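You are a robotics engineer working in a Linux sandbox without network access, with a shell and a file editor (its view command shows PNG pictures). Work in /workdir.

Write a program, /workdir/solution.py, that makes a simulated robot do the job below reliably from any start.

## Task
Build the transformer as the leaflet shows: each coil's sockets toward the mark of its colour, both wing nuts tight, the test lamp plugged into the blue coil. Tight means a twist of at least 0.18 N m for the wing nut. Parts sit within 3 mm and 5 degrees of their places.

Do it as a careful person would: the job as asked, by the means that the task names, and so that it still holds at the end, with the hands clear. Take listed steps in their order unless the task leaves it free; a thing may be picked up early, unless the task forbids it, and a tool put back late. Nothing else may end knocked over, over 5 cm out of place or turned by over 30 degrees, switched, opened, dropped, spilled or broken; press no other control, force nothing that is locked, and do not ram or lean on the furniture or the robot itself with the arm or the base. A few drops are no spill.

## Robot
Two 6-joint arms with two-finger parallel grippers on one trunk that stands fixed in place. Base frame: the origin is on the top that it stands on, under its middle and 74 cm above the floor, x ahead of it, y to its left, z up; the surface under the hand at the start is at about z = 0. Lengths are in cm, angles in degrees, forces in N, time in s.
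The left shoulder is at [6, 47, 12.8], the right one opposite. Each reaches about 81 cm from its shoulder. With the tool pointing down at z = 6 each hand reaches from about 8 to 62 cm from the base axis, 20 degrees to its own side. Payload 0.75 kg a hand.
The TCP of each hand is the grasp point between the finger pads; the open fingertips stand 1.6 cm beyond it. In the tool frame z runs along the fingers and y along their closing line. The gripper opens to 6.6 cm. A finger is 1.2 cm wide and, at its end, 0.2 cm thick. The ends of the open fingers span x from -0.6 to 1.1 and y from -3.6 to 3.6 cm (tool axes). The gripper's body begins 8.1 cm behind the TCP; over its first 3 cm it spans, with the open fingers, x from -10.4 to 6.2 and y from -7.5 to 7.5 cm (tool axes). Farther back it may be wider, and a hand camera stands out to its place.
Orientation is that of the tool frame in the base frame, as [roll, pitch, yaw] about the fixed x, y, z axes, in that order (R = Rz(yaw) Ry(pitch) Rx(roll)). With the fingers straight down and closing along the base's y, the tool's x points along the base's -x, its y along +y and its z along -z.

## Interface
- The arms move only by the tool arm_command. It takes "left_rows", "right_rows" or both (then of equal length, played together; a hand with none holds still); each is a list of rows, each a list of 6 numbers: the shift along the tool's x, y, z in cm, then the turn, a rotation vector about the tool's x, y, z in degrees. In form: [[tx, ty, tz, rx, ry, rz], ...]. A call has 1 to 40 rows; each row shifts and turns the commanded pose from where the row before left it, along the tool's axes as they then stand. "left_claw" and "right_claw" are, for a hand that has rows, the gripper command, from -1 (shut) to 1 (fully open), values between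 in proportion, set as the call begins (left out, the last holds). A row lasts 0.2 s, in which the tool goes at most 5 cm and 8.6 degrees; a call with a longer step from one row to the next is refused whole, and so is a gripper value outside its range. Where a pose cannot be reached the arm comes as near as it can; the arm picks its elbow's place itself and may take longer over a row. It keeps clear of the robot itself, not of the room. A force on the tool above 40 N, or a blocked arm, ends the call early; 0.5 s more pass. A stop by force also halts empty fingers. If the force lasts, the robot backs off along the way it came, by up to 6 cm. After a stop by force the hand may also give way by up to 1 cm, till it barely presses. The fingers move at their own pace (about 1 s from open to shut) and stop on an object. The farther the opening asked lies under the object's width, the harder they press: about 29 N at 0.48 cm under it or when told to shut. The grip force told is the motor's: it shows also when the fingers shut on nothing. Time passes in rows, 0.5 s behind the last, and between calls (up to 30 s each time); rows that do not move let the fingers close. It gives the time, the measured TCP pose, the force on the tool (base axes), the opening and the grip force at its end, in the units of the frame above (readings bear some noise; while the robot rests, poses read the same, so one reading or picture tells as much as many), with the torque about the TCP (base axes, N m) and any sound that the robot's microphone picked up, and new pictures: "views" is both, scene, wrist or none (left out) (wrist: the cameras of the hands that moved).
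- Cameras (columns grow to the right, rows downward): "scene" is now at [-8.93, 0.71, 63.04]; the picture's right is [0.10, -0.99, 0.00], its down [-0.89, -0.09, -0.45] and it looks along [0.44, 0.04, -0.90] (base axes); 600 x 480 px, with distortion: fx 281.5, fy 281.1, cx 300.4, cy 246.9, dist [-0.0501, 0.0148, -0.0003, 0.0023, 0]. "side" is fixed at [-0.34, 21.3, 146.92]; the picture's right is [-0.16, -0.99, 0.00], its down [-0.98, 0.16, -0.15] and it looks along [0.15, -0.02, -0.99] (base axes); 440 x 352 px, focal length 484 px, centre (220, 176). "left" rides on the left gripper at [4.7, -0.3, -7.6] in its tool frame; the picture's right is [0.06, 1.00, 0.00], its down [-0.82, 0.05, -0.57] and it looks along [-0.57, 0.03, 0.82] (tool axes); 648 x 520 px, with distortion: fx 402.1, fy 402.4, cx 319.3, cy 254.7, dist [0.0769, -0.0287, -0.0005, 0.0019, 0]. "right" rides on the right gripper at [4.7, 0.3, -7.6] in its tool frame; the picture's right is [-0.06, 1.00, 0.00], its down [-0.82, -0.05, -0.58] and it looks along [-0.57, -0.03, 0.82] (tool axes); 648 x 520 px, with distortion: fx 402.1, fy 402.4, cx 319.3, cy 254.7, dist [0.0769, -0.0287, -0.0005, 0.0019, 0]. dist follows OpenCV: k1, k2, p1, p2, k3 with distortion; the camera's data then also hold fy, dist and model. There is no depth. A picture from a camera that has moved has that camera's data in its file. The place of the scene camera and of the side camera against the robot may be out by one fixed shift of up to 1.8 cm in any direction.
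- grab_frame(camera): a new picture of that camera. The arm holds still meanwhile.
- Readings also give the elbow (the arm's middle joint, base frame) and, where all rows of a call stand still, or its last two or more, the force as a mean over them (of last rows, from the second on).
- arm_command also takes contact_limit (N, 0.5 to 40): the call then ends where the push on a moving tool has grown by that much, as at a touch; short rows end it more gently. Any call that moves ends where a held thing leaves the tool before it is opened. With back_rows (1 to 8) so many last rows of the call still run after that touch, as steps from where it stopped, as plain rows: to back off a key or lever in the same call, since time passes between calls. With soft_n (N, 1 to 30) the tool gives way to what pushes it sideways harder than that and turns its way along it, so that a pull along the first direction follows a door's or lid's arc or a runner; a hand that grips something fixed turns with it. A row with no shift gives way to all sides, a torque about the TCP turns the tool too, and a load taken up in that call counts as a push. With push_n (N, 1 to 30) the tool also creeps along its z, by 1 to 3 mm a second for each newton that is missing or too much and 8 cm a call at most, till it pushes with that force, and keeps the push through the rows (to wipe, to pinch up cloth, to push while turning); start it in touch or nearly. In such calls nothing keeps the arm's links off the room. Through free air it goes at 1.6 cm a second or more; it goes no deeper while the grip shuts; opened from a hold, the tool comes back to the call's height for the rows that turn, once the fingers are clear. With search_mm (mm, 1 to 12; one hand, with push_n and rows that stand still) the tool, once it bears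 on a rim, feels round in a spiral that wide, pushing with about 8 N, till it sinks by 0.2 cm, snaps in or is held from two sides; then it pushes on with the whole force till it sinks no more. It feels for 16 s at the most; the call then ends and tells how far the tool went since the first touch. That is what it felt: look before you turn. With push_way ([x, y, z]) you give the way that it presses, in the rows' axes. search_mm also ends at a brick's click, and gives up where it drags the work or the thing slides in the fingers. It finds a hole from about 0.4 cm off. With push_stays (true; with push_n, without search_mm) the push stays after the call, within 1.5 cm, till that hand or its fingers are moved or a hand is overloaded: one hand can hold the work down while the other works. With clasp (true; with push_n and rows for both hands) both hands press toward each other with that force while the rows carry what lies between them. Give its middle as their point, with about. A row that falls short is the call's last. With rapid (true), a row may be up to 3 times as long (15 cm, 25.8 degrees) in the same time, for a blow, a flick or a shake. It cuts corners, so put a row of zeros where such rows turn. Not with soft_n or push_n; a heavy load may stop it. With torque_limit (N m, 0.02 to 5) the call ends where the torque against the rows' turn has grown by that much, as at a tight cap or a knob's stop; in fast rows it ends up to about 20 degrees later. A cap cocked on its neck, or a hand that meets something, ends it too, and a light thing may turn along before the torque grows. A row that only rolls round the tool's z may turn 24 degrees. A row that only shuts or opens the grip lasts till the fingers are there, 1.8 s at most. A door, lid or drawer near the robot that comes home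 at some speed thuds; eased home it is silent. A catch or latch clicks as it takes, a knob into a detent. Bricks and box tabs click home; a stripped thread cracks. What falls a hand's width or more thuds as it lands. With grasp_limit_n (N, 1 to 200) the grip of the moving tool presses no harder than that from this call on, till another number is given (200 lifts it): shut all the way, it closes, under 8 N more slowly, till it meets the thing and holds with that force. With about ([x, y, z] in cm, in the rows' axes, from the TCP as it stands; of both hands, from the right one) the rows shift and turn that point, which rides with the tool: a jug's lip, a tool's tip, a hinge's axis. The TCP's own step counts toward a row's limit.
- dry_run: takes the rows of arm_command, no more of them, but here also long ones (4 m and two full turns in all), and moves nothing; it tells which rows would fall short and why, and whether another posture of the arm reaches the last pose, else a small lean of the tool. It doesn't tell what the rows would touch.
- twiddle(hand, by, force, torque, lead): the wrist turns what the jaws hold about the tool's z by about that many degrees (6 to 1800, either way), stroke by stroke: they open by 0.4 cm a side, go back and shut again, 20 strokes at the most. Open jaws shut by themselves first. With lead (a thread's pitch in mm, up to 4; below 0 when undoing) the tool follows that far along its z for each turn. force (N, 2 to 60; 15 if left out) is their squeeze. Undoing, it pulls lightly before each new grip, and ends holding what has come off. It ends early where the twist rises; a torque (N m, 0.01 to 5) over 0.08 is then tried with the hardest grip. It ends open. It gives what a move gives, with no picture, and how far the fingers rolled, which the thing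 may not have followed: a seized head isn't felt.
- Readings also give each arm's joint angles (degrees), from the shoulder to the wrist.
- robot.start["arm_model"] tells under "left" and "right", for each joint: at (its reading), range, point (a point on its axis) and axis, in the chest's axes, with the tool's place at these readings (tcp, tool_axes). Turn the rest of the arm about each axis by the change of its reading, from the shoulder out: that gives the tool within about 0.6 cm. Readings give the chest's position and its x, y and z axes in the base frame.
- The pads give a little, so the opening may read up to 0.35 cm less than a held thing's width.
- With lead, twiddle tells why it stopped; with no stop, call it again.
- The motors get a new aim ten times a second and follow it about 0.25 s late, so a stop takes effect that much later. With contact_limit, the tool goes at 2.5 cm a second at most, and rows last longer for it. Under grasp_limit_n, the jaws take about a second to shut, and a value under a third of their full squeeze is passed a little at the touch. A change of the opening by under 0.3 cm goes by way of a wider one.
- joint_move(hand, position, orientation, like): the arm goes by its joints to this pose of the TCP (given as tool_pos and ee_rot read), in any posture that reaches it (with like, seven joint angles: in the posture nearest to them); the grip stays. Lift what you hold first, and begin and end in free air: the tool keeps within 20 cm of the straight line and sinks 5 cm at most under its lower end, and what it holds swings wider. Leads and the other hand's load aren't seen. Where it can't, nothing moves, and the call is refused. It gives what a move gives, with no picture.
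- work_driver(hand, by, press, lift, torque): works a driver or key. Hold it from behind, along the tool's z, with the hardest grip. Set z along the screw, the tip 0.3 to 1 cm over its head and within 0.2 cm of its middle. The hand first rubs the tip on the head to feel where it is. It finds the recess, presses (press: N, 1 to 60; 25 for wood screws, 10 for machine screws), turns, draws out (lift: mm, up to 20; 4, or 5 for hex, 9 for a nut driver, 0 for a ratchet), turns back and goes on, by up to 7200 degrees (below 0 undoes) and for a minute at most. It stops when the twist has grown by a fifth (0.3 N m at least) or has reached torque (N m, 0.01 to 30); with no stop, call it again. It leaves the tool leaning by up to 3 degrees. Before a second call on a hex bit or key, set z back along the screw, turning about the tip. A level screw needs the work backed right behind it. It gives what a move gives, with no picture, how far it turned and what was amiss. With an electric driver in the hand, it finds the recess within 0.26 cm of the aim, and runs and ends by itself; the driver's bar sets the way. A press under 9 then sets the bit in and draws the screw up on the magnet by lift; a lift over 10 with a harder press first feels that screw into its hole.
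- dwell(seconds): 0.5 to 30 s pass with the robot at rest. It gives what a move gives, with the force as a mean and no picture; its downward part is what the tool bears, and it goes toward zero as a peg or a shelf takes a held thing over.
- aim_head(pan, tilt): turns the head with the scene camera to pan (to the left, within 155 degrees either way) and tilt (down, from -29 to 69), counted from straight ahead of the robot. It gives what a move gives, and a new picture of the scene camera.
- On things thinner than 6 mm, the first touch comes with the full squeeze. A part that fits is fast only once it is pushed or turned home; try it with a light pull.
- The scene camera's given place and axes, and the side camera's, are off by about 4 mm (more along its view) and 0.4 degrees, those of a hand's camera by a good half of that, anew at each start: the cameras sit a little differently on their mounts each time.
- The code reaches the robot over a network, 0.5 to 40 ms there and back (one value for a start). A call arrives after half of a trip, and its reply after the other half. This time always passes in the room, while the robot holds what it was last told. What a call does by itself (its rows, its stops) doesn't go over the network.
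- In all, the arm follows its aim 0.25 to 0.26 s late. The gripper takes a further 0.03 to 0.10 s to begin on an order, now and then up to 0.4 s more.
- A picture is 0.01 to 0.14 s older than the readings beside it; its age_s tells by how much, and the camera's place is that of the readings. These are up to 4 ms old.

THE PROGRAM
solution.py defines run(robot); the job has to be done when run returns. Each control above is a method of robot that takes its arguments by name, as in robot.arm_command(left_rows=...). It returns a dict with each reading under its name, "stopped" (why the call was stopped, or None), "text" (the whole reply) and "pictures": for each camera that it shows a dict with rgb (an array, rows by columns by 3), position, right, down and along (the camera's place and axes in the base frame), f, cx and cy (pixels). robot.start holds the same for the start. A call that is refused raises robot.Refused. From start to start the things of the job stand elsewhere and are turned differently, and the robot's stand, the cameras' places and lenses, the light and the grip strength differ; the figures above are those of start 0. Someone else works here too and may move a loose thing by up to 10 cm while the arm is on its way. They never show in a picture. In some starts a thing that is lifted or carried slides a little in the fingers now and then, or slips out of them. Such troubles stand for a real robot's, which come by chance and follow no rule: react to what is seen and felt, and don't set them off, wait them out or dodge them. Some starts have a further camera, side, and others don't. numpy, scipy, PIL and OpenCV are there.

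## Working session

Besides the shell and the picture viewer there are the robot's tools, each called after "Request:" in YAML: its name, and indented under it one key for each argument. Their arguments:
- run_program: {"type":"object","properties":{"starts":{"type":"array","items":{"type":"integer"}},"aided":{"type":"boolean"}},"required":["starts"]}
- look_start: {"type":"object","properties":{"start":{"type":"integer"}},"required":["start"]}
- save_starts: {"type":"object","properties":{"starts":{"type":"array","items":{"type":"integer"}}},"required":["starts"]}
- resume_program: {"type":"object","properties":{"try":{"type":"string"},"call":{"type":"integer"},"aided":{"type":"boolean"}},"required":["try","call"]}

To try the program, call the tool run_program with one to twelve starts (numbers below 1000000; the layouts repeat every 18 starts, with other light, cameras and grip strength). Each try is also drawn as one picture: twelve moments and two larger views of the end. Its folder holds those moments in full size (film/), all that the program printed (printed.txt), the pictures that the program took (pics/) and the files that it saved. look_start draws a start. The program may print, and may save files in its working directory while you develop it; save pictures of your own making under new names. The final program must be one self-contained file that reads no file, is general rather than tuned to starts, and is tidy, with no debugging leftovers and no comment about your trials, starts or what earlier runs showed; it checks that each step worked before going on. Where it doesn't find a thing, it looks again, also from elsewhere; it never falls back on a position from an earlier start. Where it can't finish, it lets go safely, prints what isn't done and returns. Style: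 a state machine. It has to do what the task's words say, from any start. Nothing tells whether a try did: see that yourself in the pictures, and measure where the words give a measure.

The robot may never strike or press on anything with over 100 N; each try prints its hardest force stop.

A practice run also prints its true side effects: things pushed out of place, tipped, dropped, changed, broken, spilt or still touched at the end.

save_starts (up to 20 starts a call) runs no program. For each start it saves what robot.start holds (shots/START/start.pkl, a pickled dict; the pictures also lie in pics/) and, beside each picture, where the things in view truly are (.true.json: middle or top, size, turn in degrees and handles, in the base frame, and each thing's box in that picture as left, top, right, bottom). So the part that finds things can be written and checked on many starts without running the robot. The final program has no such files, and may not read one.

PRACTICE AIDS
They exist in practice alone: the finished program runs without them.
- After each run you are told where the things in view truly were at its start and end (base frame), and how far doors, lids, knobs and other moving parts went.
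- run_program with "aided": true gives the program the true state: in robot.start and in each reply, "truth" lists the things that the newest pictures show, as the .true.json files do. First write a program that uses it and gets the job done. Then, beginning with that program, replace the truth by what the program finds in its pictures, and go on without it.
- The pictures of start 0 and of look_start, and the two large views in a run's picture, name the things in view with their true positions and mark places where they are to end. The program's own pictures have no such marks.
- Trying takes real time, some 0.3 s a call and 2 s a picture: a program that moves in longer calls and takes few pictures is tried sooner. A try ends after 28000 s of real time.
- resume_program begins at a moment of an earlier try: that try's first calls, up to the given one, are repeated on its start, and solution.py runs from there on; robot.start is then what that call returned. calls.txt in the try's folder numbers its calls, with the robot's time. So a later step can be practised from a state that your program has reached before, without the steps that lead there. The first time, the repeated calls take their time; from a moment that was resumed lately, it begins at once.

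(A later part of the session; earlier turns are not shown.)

```bash
cd /workdir && cat src/20_view.py src/30_belief.py
```

```text
# ------------------------------------------------------------------------------------------ pictures

class View:
    """One picture with its camera's model. Points are in the camera's frame."""

    def __init__(self, camera, picture):
        self.camera, self.image = camera, np.asarray(picture["rgb"]).astype(np.float32)
        u, _, v = np.linalg.svd(np.array([picture["right"], picture["down"], picture["along"]], float).T)
        self.told = pose(picture["position"], u @ v)
        self.focal = np.array([picture["f"], picture.get("fy", picture["f"])])
        self.centre = np.array([picture["cx"], picture["cy"]])
        self.dist = np.array(picture.get("dist", np.zeros(5)), float)
        self.size = np.array(self.image.shape[1::-1])
        self.covered = np.zeros(self.image.shape[:2], np.uint8)
        self.cache = {}

    def pixel(self, points):
        flat = np.clip(points[..., :2] / np.maximum(points[..., 2:], 0.3), -1.8, 1.8)
        (x, y), (k1, k2, p1, p2, k3) = np.moveaxis(flat, -1, 0), self.dist
        r = np.minimum(x * x + y * y, 2.0)
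        gain = 1 + r * (k1 + r * (k2 + r * k3))
        bent = [x * gain + 2 * p1 * x * y + p2 * (r + 2 * x * x), y * gain + p1 * (r + 2 * y * y) + 2 * p2 * x * y]
        return np.stack(bent, -1) * self.focal + self.centre

    def project(self, T, rows):
        """Pixels and picture normals of a thing's edge rows, and the pixels' change with a step of its pose T."""
        points = apply(T, rows[:, :3])
        pixels = self.pixel(points)
        along = unit(self.pixel(points + 0.01 * rows[:, 3:6] @ T[:3, :3].T) - pixels)
        depth = np.maximum(points[:, 2:], 0.3)
        slope = np.zeros((len(rows), 2, 3))
        slope[:, [0, 1], [0, 1]] = self.focal / depth
        slope[:, :, 2] = -self.focal * points[:, :2] / depth ** 2
        swing = np.radians(np.cross((points - T[:3, 3])[:, None], slope))
        return pixels, along[:, ::-1] * [-1, 1], np.concatenate([slope, swing], 2)

    def shows(self, points, fingers=False):
        """Which points fall into the picture and aren't behind the camera's own fingers."""
        pixels = self.pixel(points)
        inside = (points[:, 2] > 2) & (pixels > 4).all(1) & (pixels < self.size - 5).all(1)
        if not fingers:
            inside[inside] = self.at(self.covered, pixels[inside]) == 0
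        return inside

    def at(self, layer, pixels, *which):
        column, row = np.moveaxis(np.clip(pixels + 0.5, 0, self.size - 1).astype(np.int32), -1, 0)
        return layer[(*which, row, column)]

    def cover_fingers(self, mount, width):
        self.covered[:] = 0
        for side in (1, -1):
            corners = apply(inv(mount), finger_outline(width, side))
            outline = self.pixel(np.concatenate([np.linspace(a, b, 8) for a, b in zip(corners, corners[1:])]))
            far = outline[-1] + 8 * (outline[-1] - outline[-3])
            outline = np.r_[outline, [far, [far[0], 2000], [outline[0, 0], 2000]]]
            cv2.fillPoly(self.covered, [np.round(outline).astype(np.int32)], 1)
        self.covered = cv2.dilate(self.covered, np.ones((11, 11), np.uint8))
        self.cache = {}

    def nearest_edges(self, pixels, normals, signs, sigma):
        """For each pixel: offset of the likeliest edge along its normal, trust in it, and how well it fits."""
        reach = int(2.5 * np.max(sigma) + 3)
        offsets, taps = np.arange(-reach, reach + 1), np.linspace(-2.4, 2.4, 4)
        grid = (pixels[:, None, None] + offsets[:, None, None] * normals[:, None, None]
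                + taps[:, None] * (normals[:, ::-1] * [1, -1])[:, None, None])
        colours = cv2.remap(self.image, grid.reshape(len(pixels), -1, 2).astype(np.float32), None,
                            cv2.INTER_LINEAR, borderMode=cv2.BORDER_REPLICATE)
        colours = colours.reshape(*grid.shape[:3], 3).mean(2)
        change = (colours[:, 2:] - colours[:, :-2]) / 2
        strength = np.sqrt((change ** 2).mean(2)) * (signs[:, None] * change.sum(2) >= 0)
        before, here, after = strength[:, :-2], strength[:, 1:-1], strength[:, 2:]
        peak = (here > before) & (here >= after)
        place = offsets[2:-2] + peak * 0.5 * (before - after) / np.minimum(before - 2 * here + after, -1e-6)
        contrast = (here / (1.2 + 0.025 * colours[:, 2:-2].mean(2))) ** 2
        merit = peak * contrast / (1 + contrast) * np.sqrt(here / np.maximum(here.max(1, keepdims=True), 1e-6))
        merit *= np.exp(-0.5 * (place / np.reshape(sigma, (-1, 1))) ** 2)
        best = np.arange(len(pixels)), merit.argmax(1)
        return place[best], merit[best] / (merit.sum(1) + 0.1), merit[best]

    def layers(self, blur):
        """Pictures of edge strength in eight directions, then of the four colours, for coarse searches."""
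        if blur not in self.cache:
            smooth = cv2.GaussianBlur(self.image, (0, 0), 0.7)
            grey = smooth.mean(2)
            dx, dy = (cv2.Sobel(smooth, -1, i, 1 - i) / 8 for i in (1, 0))
            xx, xy, yy = (dx * dx).mean(2), (dx * dy).mean(2), (dy * dy).mean(2)
            layers = []
            for angle in np.arange(8) * np.pi / 8:
                c, s = np.float32([np.cos(angle), np.sin(angle)])
                across = np.maximum(c * c * xx + 2 * c * s * xy + s * s * yy, 0)
                excess = np.maximum(np.sqrt(across) - 2 * np.sqrt(np.maximum(xx + yy - across, 0)), 0)
                contrast = (excess / (1.5 + 0.03 * grey)) ** 2 * (self.covered == 0)
                layer = cv2.dilate(contrast / (1 + contrast), np.ones((2 * blur + 1,) * 2, np.uint8))
                layer = cv2.GaussianBlur(layer, (0, 0), blur)
                layers.append(layer - 0.6 * cv2.blur(layer, (12 * blur + 1,) * 2))
            red, green, blue = np.moveaxis(smooth, 2, 0)
            ground = np.percentile(grey[self.covered == 0], 90) + 1
            for measure in ((red - np.maximum(green, blue)) / (red + 20) / 0.45,
                            (blue - np.maximum(red, green)) / (blue + 20) / 0.3,
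                            (0.45 - grey / ground) / 0.15, (grey / ground - 0.55) / 0.25):
                layers.append(np.clip(measure, 0, 1))
            layers = np.array(layers, np.float32)
            layers[:, self.covered > 0] = layers[:, [0, -1]] = layers[:, :, [0, -1]] = 0.05
            self.cache[blur] = layers
        return self.cache[blur]

    def support(self, pixels, normals, weights, blur):
        """How much edge there is under each of many placings of the same edge pieces."""
        direction = np.round(np.arctan2(normals[:, 1], normals[:, 0]) * 8 / np.pi).astype(int) % 8
        return self.at(self.layers(blur), pixels, direction) @ weights / weights.sum()

    def colour(self, pixels, colours, blur):
        return self.at(self.layers(blur), pixels, 8 + np.asarray(colours, int)).mean(-1)


# -------------------------------------------------------------------------------------------- belief

HANDS = ("left", "right")
OTHER = dict(zip(HANDS, HANDS[::-1]))
JOINT_ERRORS = np.array([1.0, 0.8, 1.0, 2.0, 2.0, 3.0])
ARM_RESIDUE = spread(0.06, 0.15)
READING_NOISE = spread(0.012, 0.02)
PICTURE_ERROR = spread(0.012, 0.08)
FRESH, FRESH_STAND = spread([0.4, 0.4, 0.02], [0.1, 0.1, 4]), spread([3, 3, 0.02], [0.1, 0.1, 4])
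LEANING = spread(0.6, [12, 12, 8])
FOUND, CONVINCED, CERTAIN = 0.5, 0.15, 0.45
BLURS = (8, 5, 3, 2)
DRAWS = np.random.default_rng(0).normal(size=(30000, 7)).astype(np.float32)
DRAWS[0] = 0


def seen(name, fits):
    """Whether a picture's fits, each a share of edges found and their weight, show a thing."""
    return name in fits and fits[name][0] >= FOUND


def pooled(fits, names):
    """The mean fit of some things and their whole weight."""
    shares, weights = np.reshape([fits[name] for name in names if name in fits], (-1, 2)).T
    return shares @ weights / max(weights.sum(), 1e-9), weights.sum()


class Belief:
    """One Gaussian estimate of the things' poses, the cameras' mounts and the errors of the arms' readings.

    Poses come with their change for a step of the whole estimate. A held thing is kept in its tool's frame.
    """

    def __init__(self, arms, mounts):
        self.arms, self.holder, self.known, self.ghosts = arms, {}, set(), []
        self.value, sigmas = {"scene": np.zeros(6)}, [spread(1.0, 0.5)]
        for hand in HANDS:
            self.value.update({(hand, "joints"): np.zeros(6), (hand, "residue"): np.zeros(6),
                               (hand, "mount"): mounts[hand]})
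            sigmas += [JOINT_ERRORS, ARM_RESIDUE, spread(0.25, 0.25)]
        self.value.update({name: np.eye(4) for name in SHAPES})
        self.slot = {key: slice(6 * i, 6 * i + 6) for i, key in enumerate(self.value)}
        self.cov = np.diag(np.r_[np.concatenate(sigmas), np.zeros(6 * len(SHAPES))] ** 2)
        self.still = np.zeros(len(self.cov))

    def entry(self, key, step=None):
        change, value = np.zeros((6, len(self.cov))), self.value[key]
        change[:, self.slot[key]] = np.eye(6)
        if step is not None:
            value = value + step[self.slot[key]] if value.ndim == 1 else nudged(value, step[self.slot[key]])
        return value, change

    def shift(self, step):
        self.value = {key: self.entry(key, step)[0] for key in self.value}

    @staticmethod
    def chain(outer, inner):
        (A, dA), (B, dB) = outer, inner
        return A @ B, lever(A[:3, :3] @ B[:3, 3]) @ dA + both(A) @ dB

    @staticmethod
    def between(frame, thing):
        (A, dA), (B, dB) = frame, thing
        return inv(A) @ B, both(A).T @ (dB - lever(B[:3, 3] - A[:3, 3]) @ dA)

    def tool(self, hand, step=None):
        arm = self.arms[hand]
        (joints, d_joints), (residue, d_residue) = (self.entry((hand, k), step) for k in ("joints", "residue"))
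        return nudged(arm.reading, arm.jacobian @ joints + residue), arm.jacobian @ d_joints + d_residue

    def reading_error(self, hand, jacobian):
        return jacobian @ self.value[hand, "joints"] + self.value[hand, "residue"]

    def camera(self, view, step=None):
        if view.camera in HANDS:
            return self.chain(self.tool(view.camera, step), self.entry((view.camera, "mount"), step))
        error, change = self.entry("scene", step)
        return nudged(view.told, error), change

    def thing(self, name, step=None):
        if name in HANDS:
            return self.tool(name, step)
        own = self.entry(name, step)
        return self.chain(self.tool(self.holder[name], step), own) if name in self.holder else own

    def __getitem__(self, name):
        return self.thing(name)[0]

    def relative(self, name, base):
        return inv(self[base]) @ self[name]

    def doubt(self, name, against):
        """Standard deviations of one thing's pose in another's frame."""
        change = self.between(self.thing(against), self.thing(name))[1]
        return np.sqrt(np.maximum(np.diag(change @ self.cov @ change.T), 0))

    def restate(self, key, value, change):
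        """Makes an entry a function of the present estimate."""
        self.value[key] = value
        rows = change @ self.cov
        corner = rows @ change.T
        self.cov[self.slot[key]], self.cov[:, self.slot[key]] = rows, rows.T
        self.cov[self.slot[key], self.slot[key]] = corner

    def leeway(self, sigmas, axes):
        """The covariance of one step that several entries share, each by a matrix of its own."""
        ways = np.zeros((len(self.cov), 6))
        for key, matrix in axes.items():
            ways[self.slot[key]] = matrix
        return ways * np.square(sigmas) @ ways.T

    def loosen(self, key, sigmas):
        self.cov = self.cov + self.leeway(sigmas, {key: np.eye(6)})

    def work(self):
        """The stand and the parts that rest on it."""
        parts = self.known.intersection(PARTS).difference(self.holder)
        return ["stand"] + [name for name in parts if distance(
            np.array([[SHAPES["stand"].lo, SHAPES["stand"].hi]]), self.relative(name, "stand")[None, :3, 3]) < 0]

    def sway(self, shift, turn):
        """The covariance of the work sliding on the board as one."""
        axes = {name: lever(self[name][:3, 3] - self["stand"][:3, 3]) for name in self.work()}
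        return self.leeway(spread([shift, shift, 0], [0, 0, turn]), axes)

    def jostled(self, touched=None):
        """Allows for the work having been pushed, and for its parts having shifted within their play."""
        self.cov = self.cov + self.sway(0.04, 0.3)
        for name in self.work()[1:]:
            self.loosen(name, spread([0.025, 0.025, 0], [0, 0, 0.8]) * (2.5 if name == touched else 1))

    def mount(self, name, base, place, sigmas):
        """Starts a lying thing's estimate afresh, at a place on another thing or, without one, in the base frame."""
        fixed = place, np.zeros((6, len(self.cov)))
        self.holder.pop(name, None)
        self.known.add(name)
        self.restate(name, *(self.chain(self.thing(base), fixed) if base else fixed))
        self.cov += self.leeway(sigmas, {name: lever(-self[name][:3, :3] @ SHAPES[name].middle)})

    def forget(self, name):
        self.holder.pop(name, None)
        self.known.discard(name)

    def attach(self, name, hand):
        self.restate(name, *self.between(self.tool(hand), self.thing(name)))
        self.holder[name] = hand

    def detach(self, name):
        self.restate(name, *self.thing(name))
        del self.holder[name]

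    def tell(self, change, error, sigmas):
        """Takes in a measurement: change @ step should equal error."""
        rows = change @ self.cov
        gain = np.linalg.solve(rows @ change.T + np.diag(np.square(sigmas)), rows).T
        self.shift(gain @ error)
        self.cov -= gain @ rows

    def moved(self, hand, step):
        """What the joints' errors don't explain is forgotten as the hand moves on."""
        kept = np.exp(-norm(step[:3]) / 15 - norm(step[3:]) / 90)
        value, change = self.entry((hand, "residue"))
        self.restate((hand, "residue"), kept * value, kept * change)
        self.loosen((hand, "residue"), ARM_RESIDUE * np.sqrt(1 - kept ** 2) + READING_NOISE * step.any())

    def blockers(self, view, step=None):
        """Boxes and poses in the camera's frame of all that may hide something."""
        into = inv(self.camera(view, step)[0])
        found = {name: (SHAPES[name].boxes, into @ self.thing(name, step)[0]) for name in self.known - {"board"}}
        for hand in set(HANDS) - {view.camera}:
            found[hand] = hand_boxes(self.arms[hand].width) + [[-0.2], [0.2]], into @ self.tool(hand, step)[0]
        return found

    def visible(self, view, names, step=None):
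        """The edge rows that the picture should show of each of these things."""
        blockers, camera, found = self.blockers(view, step), self.camera(view, step), {}
        for name in names:
            T = self.between(camera, self.thing(name, step))[0]
            rows = finger_edges(self.arms[name].width) if name in HANDS else SHAPES[name].edges(inv(T)[:3, 3])
            rows = rows[view.shows(apply(T, rows[:, :3]), fingers=name in HANDS)]
            for other, (boxes, B) in blockers.items():
                if other != name and name not in HANDS and len(rows):
                    rows = rows[~hidden(boxes, inv(B)[:3, 3], apply(inv(B) @ T, rows[:, :3]))]
            if len(rows) >= 8:
                found[name] = rows
        return found

    def refine(self, view, names, step, sigmas):
        """Fits the things' edges from a first step on. Gives the step, its information, and each thing's fit."""
        information, fits, size = np.zeros_like(self.cov), {}, len(self.cov)
        for turn, sigma in enumerate(sigmas):
            if turn in (0, len(sigmas) - 2):
                edges = self.visible(view, names, step)
            information, pull, camera, fits = np.zeros((size, size)), np.zeros(size), self.camera(view, step), {}
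            for name, rows in edges.items():
                T, change = self.between(camera, self.thing(name, step))
                pixels, normals, slopes = view.project(T, rows)
                offset, trust, merit = view.nearest_edges(pixels, normals, rows[:, 7], sigma)
                A, weight = np.einsum("ni,nij->nj", normals, slopes), rows[:, 6] * trust / sigma ** 2
                H = A.T @ (A * weight[:, None])
                damping = np.linalg.inv(np.eye(6) + H * PICTURE_ERROR ** 2)
                information += change.T @ damping @ H @ change
                pull += change.T @ damping @ A.T @ (weight * offset)
                fits[name] = (merit @ rows[:, 6] / rows[:, 6].sum(), rows[:, 6].sum())
            step = self.cov @ np.linalg.solve(np.eye(size) + information @ self.cov, pull + information @ step)
        return step, information, fits

    def first_steps(self, view, names, count):
        """Starts for a fit, from a search, coarse to fine, over the main ways in which the estimate may be wrong."""
        edges, camera, parts = self.visible(view, names), self.camera(view), []
        if not edges or not count:
            return [self.still] * bool(edges)
        for name, rows in edges.items():
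            T, change = self.between(camera, self.thing(name))
            pixels, normals, slopes = view.project(T, rows)
            parts.append((pixels, normals, slopes @ change, rows[:, 6]))
        total = sum(map(len, edges.values()))
        some = np.linspace(0, total - 1, min(total, 160)).astype(int)
        pixels, normals, slopes, weights = (np.concatenate(part)[some] for part in zip(*parts))
        values, vectors = np.linalg.eigh(self.cov)
        root = vectors * np.sqrt(np.maximum(values, 0))
        across = np.einsum("ni,nij->nj", normals, slopes) @ root * np.sqrt(weights / weights.sum())[:, None]
        _, sizes, ways = np.linalg.svd(across, full_matrices=False)
        if sizes[0] < 1.2:
            return [self.still]
        sizes, basis = sizes[:7] + 1e-6, root @ ways[:7].T
        moves = np.float32(slopes @ basis).reshape(-1, 7).T
        cells = {blur: np.maximum(3 * sizes / blur, 1).prod() for blur in BLURS}
        blurs = [blur for blur, finer in zip(BLURS, BLURS[1:]) if cells[finer] > len(DRAWS) / 4] + [BLURS[-1]]
        trials = 1.2 * DRAWS[:int(50 + 6 * cells[blurs[0]])]
        for blur in blurs:
            placings = np.float32(pixels) + (trials @ moves).reshape(len(trials), -1, 2)
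            score, best = view.support(placings, normals, weights, blur) - 0.004 * norm(trials) ** 2, []
            for _ in range(count if blur == blurs[-1] else 30):
                best.append(trials[score.argmax()])
                score[norm((trials - best[-1]) * sizes) < 2 * blur] = -9
            trials = np.float32(np.array(best)[:, None] + DRAWS[:500] * np.minimum(0.7 * blur / sizes, 0.8))
            trials = trials.reshape(-1, 7)
        return [self.still] + [basis @ trial for trial in best]

    def surprise(self, step):
        """The square of a step's length in standard deviations."""
        return step @ np.linalg.solve(self.cov + 1e-6 * np.eye(len(step)), step)

    def attempt(self, view, names, count):
        """The best fit of a group of things, as refine gives it."""
        def merit(result):
            step, _, fits = result
            return sum((fit - 0.3) * weight for fit, weight in fits.values()) - 0.3 * self.surprise(step)

        results = [self.refine(view, names, step, (4, 3, 2, 1.5, 1.2, 1, 1))
                   for step in self.first_steps(view, names, count)]
        return max(results, key=merit, default=(self.still, None, {}))

    def absorb(self, view, names, count, leeways=(), rate=None, enough=0.0):
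        """Takes in what the picture shows of those things of a group that fit. Gives each one's fit.

        Unless rate finds the fits good enough, ever wider leeways are tried, each at a penalty, and the best is kept.
        """
        cov, tried = self.cov, []
        for penalty, leeway in ((0, 0), *leeways):
            self.cov = cov + leeway
            result = self.attempt(view, names, max(count, 6 * bool(penalty)))
            fit, surprise = rate(result[2]) if rate else 0, self.surprise(result[0])
            tried.append((fit - penalty - 0.003 * surprise, self.cov, result))
            if fit > enough and surprise < 12:
                break
        _, self.cov, (step, information, fits) = max(tried, key=lambda item: item[0])
        DEBUG("widened", view.camera, names[:1], np.array([t[0] for t in tried])) if max(t[0] for t in tried) > tried[0][0] else 0
        good = [name for name in fits if seen(name, fits)]
        if good:
            if len(good) < len(fits):
                step, information, better = self.refine(view, good, step, (2, 1.5, 1, 1))
                fits.update(better)
            self.shift(step)
            cov = self.cov @ np.linalg.inv(np.eye(len(step)) + information @ self.cov)
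            self.cov = (cov + cov.T) / 2
        return fits

    def observe(self, view, unsure=()):
        """Fits a picture: first the things that lie where they did, then each unsure one by itself."""
        def rate(fits):
            fit, weight = pooled(fits, work)
            return (fit * weight + 10 * FOUND) / (weight + 10)

        unsure, work = [name for name in unsure if name in self.known], self.work()
        own = {(view.camera, "residue") if view.camera in HANDS else view.camera: np.eye(6)}
        leeways = [(penalty, self.sway(shift, turn) + self.leeway(spread(shift, turn), own))
                   for penalty, shift, turn in ((0.05, 0.15, 0.5), (0.1, 0.6, 1.5))]
        lying = [name for name in SHAPES if name in self.known - {*SCENERY, *unsure, *self.holder}]
        fits = self.absorb(view, lying, 3, leeways, rate, 0.65)
        for name in unsure:
            fits.update(self.absorb(view, [name], 5))
        return fits

    def follow(self, view, name, shift, turn):
        """Fits a held thing. If it fits badly, it may have slid or swung between the fingers. Gives its fit."""
        self.loosen(name, spread([shift, 0.25 * shift, shift], [0.4 * turn, turn, 0.4 * turn]))
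        pivot = {name: lever(self.value[name][:3, 3] - Z)}
        leeways = [(penalty, self.leeway(spread([slide, 0, slide], [0, swing, 0]), pivot))
                   for penalty, slide, swing in ((0.04, 0.3, 4), (0.07, 0.8, 6), (0.08, 0.5, 15))]
        return self.absorb(view, [name], 8, leeways, lambda fits: pooled(fits, [name])[0], 0.9)

    def search(self, view, name, rest, area):
        """Likely poses, best first, of a thing that lies like rest, turned any way, within an area (lo, hi)."""
        shape, camera, body = SHAPES[name], self.camera(view)[0], apply(rest, SHAPES[name].points)
        into, level, radius = inv(camera), body[:, 2].min(), norm(body[:, :2]).max()
        small = radius < 2.7
        blur, cell, count = 1 if view.camera == "scene" else 3 - small, max(6.0, radius / 2), 12 if small else 5
        layers, saved = view.layers(blur), view.layers(blur).copy()
        for other, (boxes, T) in self.blockers(view).items():
            for box in boxes + [[-0.15], [0.15]] if other not in (name, "stand", *SCENERY) else ():
                corners = apply(T, box[CORNERS, range(3)])
                if corners[:, 2].min() > 1 and apply(camera, corners)[:, 2].max() > level + 0.5:
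                    blank = np.zeros_like(view.covered)
                    cv2.fillConvexPoly(blank, cv2.convexHull(np.int32(view.pixel(corners))), 1)
                    layers[:, blank > 0] = 0.05
        spots, found = np.c_[shape.spots[:, :3], np.tile(X, (len(shape.spots), 1))], []
        for x, y in itertools.product(*(np.arange(lo + cell / 2, hi + cell / 2, cell) for lo, hi in zip(*area))):
            grain = 1.6 * blur * norm(apply(into, [x, y, level])) / view.focal[0]
            ticks = np.arange(-cell / 2, cell / 2, grain)
            moves = np.stack(np.meshgrid(ticks, ticks, 0), -1).reshape(-1, 3)
            if not view.shows(apply(into, [x, y, level] + moves)).any():
                continue
            period = 180 if shape.symmetric and tilt_of(rest) < 1 else 360
            for yaw in np.linspace(0, period, int(np.radians(period) * radius / grain / 1.8) + 2)[:-1]:
                W = pose([x, y, 0], rot(Z, yaw)) @ rest
                rows = shape.edges(inv(into @ W)[:3, 3])
                rows = rows[::len(rows) // 90 + 1]
                pixels, normals, slopes = view.project(into @ W, np.r_[rows[:, :6], spots])
                pixels = pixels + np.tensordot(moves @ into[:3, :3].T, slopes[..., :3], (1, 2))
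                score = view.support(pixels[:, :len(rows)], normals[:len(rows)], rows[:, 6], blur)
                if len(spots):
                    score *= 0.3 + 0.7 * view.colour(pixels[:, len(rows):], shape.spots[:, 3], blur)
                found.append((score.max(), grain, shifted(W, moves[score.argmax()])))
        layers[:] = saved
        best, probes = [], shape.points[::9]
        for _, grain, T in sorted(found, key=lambda item: -item[0]):
            if all(norm(apply(T, probes) - apply(B, probes)).mean() > 3 * grain for B in best):
                best.append(T)
            if len(best) == count:
                break
        return best

    def colour_agrees(self, view, name):
        spots = SHAPES[name].spots[SHAPES[name].spots[:, 3] <= BLUE]
        points = apply(inv(self.camera(view)[0]) @ self[name], spots[:, :3])
        shown = view.shows(points)
        return not shown.any() or view.colour(view.pixel(points[shown]), spots[shown, 3], 2) > 0.3

    def evidence(self, views, name, guess):
        """How strongly pictures of one moment speak for a guess (as mount takes it). Takes them in if they do."""
        self.mount(name, *guess)
        total = 0.0
        for view in views:
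            fit, weight = self.absorb(view, [name], 3 * (guess[2] is LEANING)).get(name, (0, 0))
            if view is views[0] and (fit < FOUND or not self.colour_agrees(view, name)):
                return 0.0
            total += (fit - FOUND) * weight / SHAPES[name].weight
        return total

    def note_ghost(self, name):
        """Notes that a thing's place didn't stand a closer look, which counts against finding it there again."""
        self.ghosts.append((SHAPES[name].weight, self[name][:3, 3]))

    def discover(self, views, name, guesses=(), rests=()):
        """Looks for a thing afresh: at some guesses, then at rests, each with its area. Tells if it is found."""
        self.forget(name)
        value, cov, rated = dict(self.value), self.cov.copy(), [(0, None, None)]

        def rate(guess, first, credit=0.0):
            order = sorted(views, key=lambda other: other is not first)
            credit += self.evidence(order, name, guess)
            ghosts = sum(kind == SHAPES[name].weight and norm(self[name][:3, 3] - p) < 1 for kind, p in self.ghosts)
            rated.append((credit - 0.12 * ghosts, order, guess))
            DEBUG("cand", name, first.camera, "%.2f" % rated[-1][0], self[name]) if rated[-1][0] > max(0.12, max(r[0] for r in rated[:-1]) + .02) and len(views) > 1 else 0
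            self.value, self.cov = dict(value), cov.copy()

        for guess in guesses:
            where = self[guess[0]] @ guess[1]
            rate(guess, min(views, key=lambda view: norm(gap(self.camera(view)[0], where)[:3])), 0.1)
        for (rest, area), view in itertools.product(rests, views):
            if all(evidence < CERTAIN for evidence, _, _ in rated):
                for T in self.search(view, name, rest, area):
                    rate((None, T, FRESH_STAND) if name == "stand" else ("stand", inv(self["stand"]) @ T, FRESH), view)
        evidence, order, guess = max(rated, key=lambda item: item[0])
        if evidence < CONVINCED:
            self.forget(name)
            return False
        return self.evidence(order, name, guess) > 0
```

```bash
cd /workdir && cat src/40_arm.py src/50_plan.py
```

```text
# ---------------------------------------------------------------------------------------------- arms

JOINTS = [0, 1, 3, 4, 5, 6]
FRICTION_LEAD = np.array([[0.09, 0.45, 0.2, 0.1, 0.1, 0.12], [-0.09, -0.7, -0.4, -0.1, -0.1, -0.12]])
LOADED = np.array([0, 1, 1, 0, 0, 0])
JOINT_SCATTER = 0.08
STILL = [0.0] * 6
FULL_OPENING = 6.6


def hand_pose(p, yaw, lean=(0, 0, 0)):
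    return pose(p, rot(lean) @ rot(Z, yaw) @ DOWN)


class Arm:
    """One arm's kinematics, its last readings, and the pose that it is commanded to."""

    def __init__(self, hand, start):
        model, chest = start["arm_model"][hand], pose(start["chest position"], np.transpose(start["chest axes"]))
        self.hand, self.side = hand, 1 if hand == "left" else -1
        self.zero, self.limits = np.array(model["at"])[JOINTS], np.array(model["range"])[JOINTS].T
        self.points = apply(chest, model["point"])[JOINTS]
        self.axes = unit(np.array(model["axis"])[JOINTS]) @ chest[:3, :3].T
        self.tip = chest @ pose(model["tcp"], rot(rotvec(np.transpose(model["tool_axes"]))))
        self.read(start)
        self.command, self.friction = self.reading, FRICTION_LEAD.copy()

    def read(self, reply):
        position, angles, joints, self.width, self.grip, force, moment = (reply[f"{self.hand}_{key}"] for key in (
            "tool_pos", "ee_rot", "joint angles", "grip_width", "grip_force", "contact_force", "moment"))
        self.reading = pose(position, Rotation.from_euler("xyz", angles, degrees=True).as_matrix())
        self.joints, self.force, self.moment = np.array(joints)[JOINTS], np.array(force), np.array(moment)
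        self.jacobian = self.forward(self.joints)[1]

    def forward(self, joints):
        """The tool's pose and its step for a degree of each joint."""
        G, points, axes = np.eye(4), [], []
        for point, axis, angle in zip(self.points, self.axes, joints - self.zero):
            points.append(apply(G, point))
            axes.append(G[:3, :3] @ axis)
            R = rot(axis, angle)
            G = G @ pose(point - R @ point, R)
        T = G @ self.tip
        return T, np.r_[np.radians(np.cross(axes, T[:3, 3] - points)).T, np.transpose(axes)]

    def lean_and_yaw(self, T):
        """A tool's attitude, with the yaw counted in the range that the last joint can reach."""
        axis = np.cross(-Z, T[:3, 2])
        lean = unit(axis) * np.degrees(np.arctan2(norm(axis), -T[2, 2]))
        outward = T[:2, 3] - self.points[0, :2]
        middle = np.degrees(np.arctan2(outward[1], outward[0]))
        return lean, middle + wrap(yaw_of(rot(-lean) @ T[:3, :3] @ DOWN) - middle)

    def solve(self, T):
        """The joint angles for a pose, or None if it is out of easy reach."""
        outward = T[:2, 3] - self.points[0, :2]
        swing = -self.side * np.degrees(np.arctan2(outward[1], outward[0]))
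        joints = np.array([swing, 10, 75, 0, 95, swing + self.side * self.lean_and_yaw(T)[1]])
        for _ in range(25):
            here, jacobian = self.forward(joints)
            step = np.linalg.solve(jacobian.T @ jacobian + 1e-4 * np.eye(6), jacobian.T @ gap(T, here))
            joints = joints + step * min(1, 30 / max(np.abs(step).max(), 1e-9))
            if np.abs(step).max() < 0.05:
                room = np.minimum(joints - self.limits[0], self.limits[1] - joints)
                return joints if (room > [5, 5, 18, 5, 5, 8]).all() and joints[4] > 15 else None
        return None

    def line(self, A, B, stride):
        """Poses from A (left out) to B, as far apart as a row may go."""
        (lean0, yaw0), (lean1, yaw1) = self.lean_and_yaw(A), self.lean_and_yaw(B)
        turn = np.hypot(norm(lean1 - lean0), yaw1 - yaw0)
        count = int(max(norm(B[:3, 3] - A[:3, 3]) / stride, turn / 7.5)) + 1
        return [hand_pose(A[:3, 3] + t * (B[:3, 3] - A[:3, 3]), yaw0 + t * (yaw1 - yaw0), lean0 + t * (lean1 - lean0))
                for t in np.arange(1, count + 1) / count]

    def rows(self, poses):
        """The rows that take the command through these poses."""
        rows = []
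        for B in poses:
            step = gap(B, self.command)
            rolling = norm(step[:3]) + norm(np.cross(step[3:], B[:3, 2])) < 1e-6
            count = int(max(norm(step[:3]) / 4.8, norm(step[3:]) / (23.5 if rolling else 8.4))) + 1
            for _ in range(count):
                rows.append((both(self.command).T @ step / count).tolist())
                self.command = nudged(self.command, step / count)
        return rows

    def roll_left(self):
        """How far the tool can still turn clockwise."""
        return self.limits[1, 5] + np.sign(self.jacobian[3:, 5] @ self.reading[:3, 2]) * -self.joints[5] - 6

    def twist(self):
        """The torque against a clockwise turn of the tool."""
        return -self.moment @ self.reading[:3, 2]

    def lead(self):
        """By how much the command is ahead of each joint."""
        return np.linalg.solve(self.jacobian, gap(self.command, self.reading))

    def lead_for(self, motion, lead):
        """The leads that just overcome friction for joints that are to move, and leave the others at rest."""
        upper, lower = self.friction
        margin = np.minimum(0.3, (upper - lower) / 2)
        resting = np.clip(lead, lower + margin, upper - margin)
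        return np.where(np.abs(motion) < 0.02, resting, np.where(motion > 0, upper, lower))

    def learn(self, asked, moved):
        """Corrects the leads at which the joints break loose, after a move in free air."""
        went = np.abs(moved) > 0.1
        rising = np.where(went, moved, asked) > 0
        surplus = self.lead() - np.where(rising, *self.friction)
        surplus *= np.where(went, 1, 1.5 * (surplus * asked > 0)) * (0.3 + 0.2 * LOADED)
        self.friction += np.where([rising, ~rising], 1, np.where(LOADED, 0.5 * went, 1)) * surplus
        excess = np.maximum(np.diff(self.friction, axis=0) - 0.7 * np.diff(FRICTION_LEAD, axis=0), 0)
        self.friction += excess * [[0.5], [-0.5]]


class Trouble(Exception):
    """A step didn't work."""


class Stopped(Trouble):
    """A move ended early."""


class Lost(Trouble):
    """A thing isn't where it was thought to be."""

    def __init__(self, name, what):
        super().__init__(f"the {name} {what}")
        self.name = name


class Rig:
    """The robot as the job uses it. Poses are true ones, as the belief has them."""

    def __init__(self, robot):
        self.robot, self.heard = robot, ""
        self.arms = {hand: Arm(hand, robot.start) for hand in HANDS}
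        views = {hand: View(hand, robot.start["pictures"][hand]) for hand in HANDS}
        self.belief = Belief(self.arms, {hand: inv(self.arms[hand].reading) @ views[hand].told for hand in HANDS})
        for hand in HANDS:
            self.belief.absorb(views[hand], [hand], 3)

    def call(self, control, **arguments):
        reply = getattr(self.robot, control)(**arguments)
        self.heard += str(reply.get("heard", ""))
        for hand, arm in self.arms.items():
            before = arm.reading
            arm.read(reply)
            self.belief.moved(hand, gap(arm.reading, before))
        return reply

    def picture(self, camera):
        view = View(camera, self.robot.grab_frame(camera=camera)["pictures"][camera])
        if camera in HANDS:
            view.cover_fingers(self.belief.value[camera, "mount"], self.arms[camera].width)
        return view

    def send(self, hand, poses, pause=1, opening=None, **options):
        """Commands poses as the readings have them."""
        arm = self.arms[hand]
        if opening is not None:
            options[hand + "_claw"] = float(np.clip(2 * opening / FULL_OPENING - 1, -1, 1))
        rows = (arm.rows(poses) if poses else []) + [STILL] * pause
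        for first in range(0, len(rows), 40):
            reply = self.call("arm_command", **{hand + "_rows": rows[first:first + 40]}, **options)
            if reply["stopped"] or "out of reach" in reply["text"]:
                arm.command = arm.reading
                raise Stopped(f"the {hand} arm was stopped: {reply['stopped'] or 'out of reach'}")

    def go(self, hand, *goals, stride=3.0, opening=None):
        """Moves through poses in free air, with the joints' friction allowed for."""
        arm, path, poses = self.arms[hand], [self.belief[hand]], []
        for goal in goals:
            path += arm.line(path[-1], goal, stride)
        joints, jacobian, lead = arm.joints, arm.jacobian, arm.lead()
        for A, B in zip(path, path[1:]):
            motion = np.linalg.solve(jacobian.T @ jacobian + 1e-4 * np.eye(6), jacobian.T @ gap(B, A))
            joints = joints + motion
            jacobian, lead = arm.forward(joints)[1], arm.lead_for(motion, lead)
            poses.append(nudged(B, jacobian @ lead - self.belief.reading_error(hand, jacobian)))
        self.send(hand, poses, opening=opening)
        arm.learn(0 * motion, motion * (np.abs(motion) > 0.25))

    def step(self, hand, goal, point, weights, free=True):
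        """One short move of a point toward its goal. Joints that would add more scatter than help stay at rest."""
        arm, tool = self.arms[hand], self.belief[hand]
        measure = weights[:, None] * lever(point - tool[:3, 3])
        effect, error = measure @ arm.jacobian, measure @ gap(goal, tool)
        choices = []
        for used in itertools.product((0, 1), repeat=6):
            A = effect * used
            asked = np.linalg.solve(A.T @ A + 1e-4 * np.eye(6), A.T @ error)
            choices.append((norm(A @ asked - error) ** 2 + JOINT_SCATTER ** 2 * (A * A).sum(), asked))
        asked, before = min(choices, key=lambda choice: choice[0])[1], arm.reading
        lead = arm.lead_for(asked, arm.lead())
        shares = np.linspace(0, 1, int(norm(arm.jacobian[:3] @ asked) / 0.6) + 2)[1:]
        self.send(hand, [nudged(before, arm.jacobian @ (lead + share * asked)) for share in shares])
        if free:
            arm.learn(asked, np.linalg.solve(arm.jacobian, gap(arm.reading, before)))
        return asked.any()

    def miss(self, hand, goal, point, weights):
        tool = self.belief[hand]
        return norm(weights * (lever(point - tool[:3, 3]) @ gap(goal, tool)))

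    def settle(self, hand, goal, point, weights, tolerance, tries=6):
        for _ in range(tries):
            if self.miss(hand, goal, point, weights) < tolerance or not self.step(hand, goal, point, weights):
                break

    def roll(self, hand, degrees, stride, **options):
        """Turns the tool about its own axis, clockwise as seen from the wrist."""
        shares = np.linspace(0, 1, int(abs(degrees) / stride) + 2)[1:]
        self.send(hand, [self.arms[hand].command @ turned(share * degrees) for share in shares], **options)

    def grip(self, hand, opening):
        self.send(hand, [], pause=2 + int(abs(opening - self.arms[hand].width) / 3), opening=opening)
# ------------------------------------------------------------------------------------------ planning

Handle = collections.namedtuple("Handle", "centre axis width bite")
Seat = collections.namedtuple("Seat", "base place entry")
Grasp = collections.namedtuple("Grasp", "hand handle tool seat")
FINGERTIPS, WRIST, REACH = 1.62, 20.0, 59.0
TRUNK = np.array([[[-6.0, -6, 0], [6, 6, 60]]])

COIL_HANDLES = [Handle([0, 0, 3.2], axis, 5.2, 1.0) for axis in (X, Y)]
WINGS, HUB = NUT_HANDLES = [Handle([0, 0, 1.15], Y, 3.4, 0.8), Handle([0, 0, 0.6], X, 1.5, 0.25)]
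HANDLES = {"core": [Handle([0, k * LIMB, 5.1], Y, 2.0, 1.0) for k in (1, -1)],
           "red coil": COIL_HANDLES, "blue coil": COIL_HANDLES,
           "yoke": [Handle([0, 0, 1], X, 2.0, 0.65)],
           "clamp bar": [Handle([0, 0, 0.4], X, 2.0, 0.3)],
           "first nut": NUT_HANDLES, "second nut": NUT_HANDLES,
           "lamp": [Handle([0, 0, 0.95], Y, 3.6, 0.6)]}


def screwed(name, seat):
    return name in NUTS and seat.base == "stand"


def variants(name, seat, step=45):
    """A seat in all the turns in which the thing may sit in it."""
    yaws = range(0, 180, step) if screwed(name, seat) else (0, 180) if SHAPES[name].symmetric else (0,)
    return [seat._replace(place=seat.place @ turned(yaw)) for yaw in yaws]


def toppled(name):
    """The ways in which a part may lie on its side with a handle level, from where it can be set up again."""
    turns = [rot(Y, 90)] if name in ("core", "lamp") else [rot(X, 90), rot(X, -90), rot(Y, 90)] * name.endswith("coil")
    return [pose(-(SHAPES[name].frame @ R[2]).min() * Z, R) for R in turns]


class Planner:
    """Chooses grasps and paths that are in reach and clear of the things."""

    def __init__(self, rig):
        self.arms, self.belief = rig.arms, rig.belief

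    def goal(self, seat):
        return self.belief[seat.base] @ seat.place

    def clearance(self, boxes, T, skip=()):
        """How far boxes at a pose are from the lying things and the robot's trunk."""
        corners = apply(T, boxes[:, CORNERS, range(3)].reshape(-1, 3))
        lo, hi, least = corners.min(0) - 4, corners.max(0) + 4, distance(TRUNK, corners)
        for name in self.belief.known - {"board", *skip, *self.belief.holder}:
            shape, B = SHAPES[name], self.belief[name]
            points = apply(B, shape.frame)
            if (points.min(0) < hi).all() and (points.max(0) > lo).all():
                least = min(least, distance(boxes, apply(inv(T), points)),
                            distance(shape.boxes, apply(inv(B), corners)))
        return least

    def room(self, boxes, T, skip=()):
        """The same with the board and the table."""
        lowest = apply(T, boxes[:, CORNERS, range(3)])[..., 2].min()
        return min(self.clearance(boxes, T, skip), lowest - self.ground(T[:3, 3]))

    def ground(self, point):
        """The level of the board, or beside it of the table."""
        board = self.belief["board"]
        on_board = (np.abs(apply(inv(board), point))[:2] < SHAPES["board"].hi[:2] + 1).all()
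        return board[2, 3] - (0 if on_board else BOARD_TOP)

    def stretch(self, hand, T):
        """The distance of the wrist from the shoulder."""
        return norm(T[:3, 3] - WRIST * T[:3, 2] - self.arms[hand].points[1])

    def in_reach(self, hand, T):
        """A pose leaned toward the shoulder as far as the arm needs."""
        axis = unit(np.cross(T[:3, 3] - self.arms[hand].points[1], Z))
        for _ in range(30):
            if self.stretch(hand, T) < REACH - 1:
                break
            T = nudged(T, np.r_[0, 0, 0, 2 * axis])
        return T

    def strain(self, hand, T, lift):
        """The cost of holding the tool at a pose and lifting it from there."""
        lean, stretch = np.degrees(np.arccos(np.clip(-T[2, 2], -1, 1))), self.stretch(hand, raised(T, lift))
        return lean / 60 + max(stretch - 54, 0) ** 2 / 20 if lean < 56 and stretch < REACH else np.inf

    def crowding(self, name, grasp, T, gap):
        """The cost of what is near the hand at a pose, with its fingers that much wider than the thing."""
        room = self.room(hand_boxes(grasp.handle.width + gap), T, [name])
        return 6 * max(0.25 - room, 0) if room > -0.1 and self.arms[grasp.hand].solve(T) is not None else np.inf

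    def best_grasp(self, name, here, seats):
        """The cost and the grasp that best takes a thing from a pose to one of the seats."""
        goals, found = [self.goal(seat) for seat in seats], []
        handles, leans = ([WINGS], [0]) if screwed(name, seats[0]) else (HANDLES[name], range(-180, 180, 10))
        for handle, way, lean, hand in itertools.product(handles, (1, -1), leans, HANDS):
            closing = way * handle.axis
            along = rot(handle.axis, lean) @ -Z
            for share in (1, 0.7, 0.3) if (here[:3, :3] @ along)[2] < -0.5 else ():
                tool = pose(handle.centre + along * (share * handle.bite - FINGERTIPS),
                            np.array([np.cross(closing, along), closing, along]).T)
                cost = self.strain(hand, here @ tool, 2) + 1.5 * (1 - share) + (handle is HUB)
                for seat, goal in zip(seats, goals) if cost < np.inf else ():
                    end = goal @ tool
                    facing = end[:2, 0] @ unit(self.arms[hand].points[0, :2] - goal[:2, 3])
                    found.append((cost + self.strain(hand, end, seat.entry + 1) - 0.3 * facing,
                                  Grasp(hand, handle, tool, seat)))
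        best = np.inf, None
        for cost, grasp in sorted(found, key=lambda item: item[0]):
            if cost < best[0]:
                cost += self.crowding(name, grasp, here @ grasp.tool, 1.0)
            if cost < best[0]:
                cost += self.crowding(name, grasp, self.goal(grasp.seat) @ grasp.tool, 0.3)
            if cost < best[0]:
                best = cost, grasp
        return best

    def spots(self, name, toward):
        """Free places for standing a thing on the board: those on its way toward a point come first."""
        shape, board, here = SHAPES[name], self.belief["board"], self.belief[name][:3, 3]
        places = [pose([x, y, 0], rot(Z, yaw)) for x in np.arange(-10, 11, 2.5) for y in np.arange(-25, 26, 2.5)
                  for yaw in range(0, 180 if shape.symmetric else 360, 45)]
        for place in sorted(places, key=lambda T: norm(apply(board, T[:3, 3]) - [here, toward]).sum()):
            inside = (np.abs(apply(place, shape.frame))[:, :2] < SHAPES["board"].hi[:2] - 1).all()
            if inside and self.clearance(shape.boxes, board @ place, [name]) > 2.5:
                yield Seat("board", place, 0.5)

    def next_grasp(self, name, seat):
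        """The grasp that takes a thing to its seat, or else to a place from where another grasp does."""
        here, seats = self.belief[name], variants(name, seat)
        cost, grasp = self.best_grasp(name, here, seats)
        ways = [(cost, grasp)] if grasp else []
        for spot in self.spots(name, self.goal(seat)[:3, 3]) if cost > 3 else ():
            onward = self.best_grasp(name, self.goal(spot), seats)[0]
            if onward < 3:
                cost, grasp = self.best_grasp(name, here, variants(name, spot))
                ways += [(cost + onward + 2, grasp)] if grasp else []
            if len(ways) > 12:
                break
        if not ways:
            raise Lost(name, "seems to lie where no grasp takes it to its place")
        return min(ways, key=lambda item: item[0])[1]

    def nearest_spot(self, name, grasp):
        """A place for standing a held thing."""
        tool, ways = inv(self.belief.value[name]), []
        for spot in self.spots(name, self.belief[name][:3, 3]):
            for seat in variants(name, spot):
                T = self.goal(seat) @ tool
                cost = self.strain(grasp.hand, T, 2) + abs(gap(T, self.belief[grasp.hand])[5]) / 180
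                if cost < np.inf and self.crowding(name, grasp, T, 1.0) < 1:
                    ways.append((cost, seat))
            if len(ways) > 12:
                break
        if not ways:
            raise Trouble(f"there is no place to stand the {name}")
        return min(ways, key=lambda item: item[0])[1]

    def route(self, hand, goal, width):
        """Poses that rise, pass over the things and come down on a goal."""
        arm, start, belief = self.arms[hand], self.belief[hand], self.belief
        bodies = [(hand_boxes(width), np.eye(4))]
        bodies += [(SHAPES[name].boxes, belief.value[name]) for name, by in belief.holder.items() if by == hand]
        line, rises = [start] + arm.line(start, goal, 1.5), []
        for T in line:
            rise = 0.0
            while rise < 18 and min(self.room(boxes, self.in_reach(hand, raised(T, rise)) @ B)
                                    for boxes, B in bodies) < 1.3:
                rise += 0.75
            rises.append(rise)
        if max(rises) == 0:
            return [goal]
        rises = np.array([max(rises[max(i - 1, 0):i + 2]) for i in range(len(line))])
        ridge = [0]
        while ridge[-1] < len(line) - 1:
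            slopes = (rises[ridge[-1] + 1:] - rises[ridge[-1]]) / np.arange(1, len(line) - ridge[-1])
            ridge.append(len(line) - 1 - slopes[::-1].argmax())
        return [self.in_reach(hand, raised(line[i], rises[i])) for i in ridge] + [goal]
```

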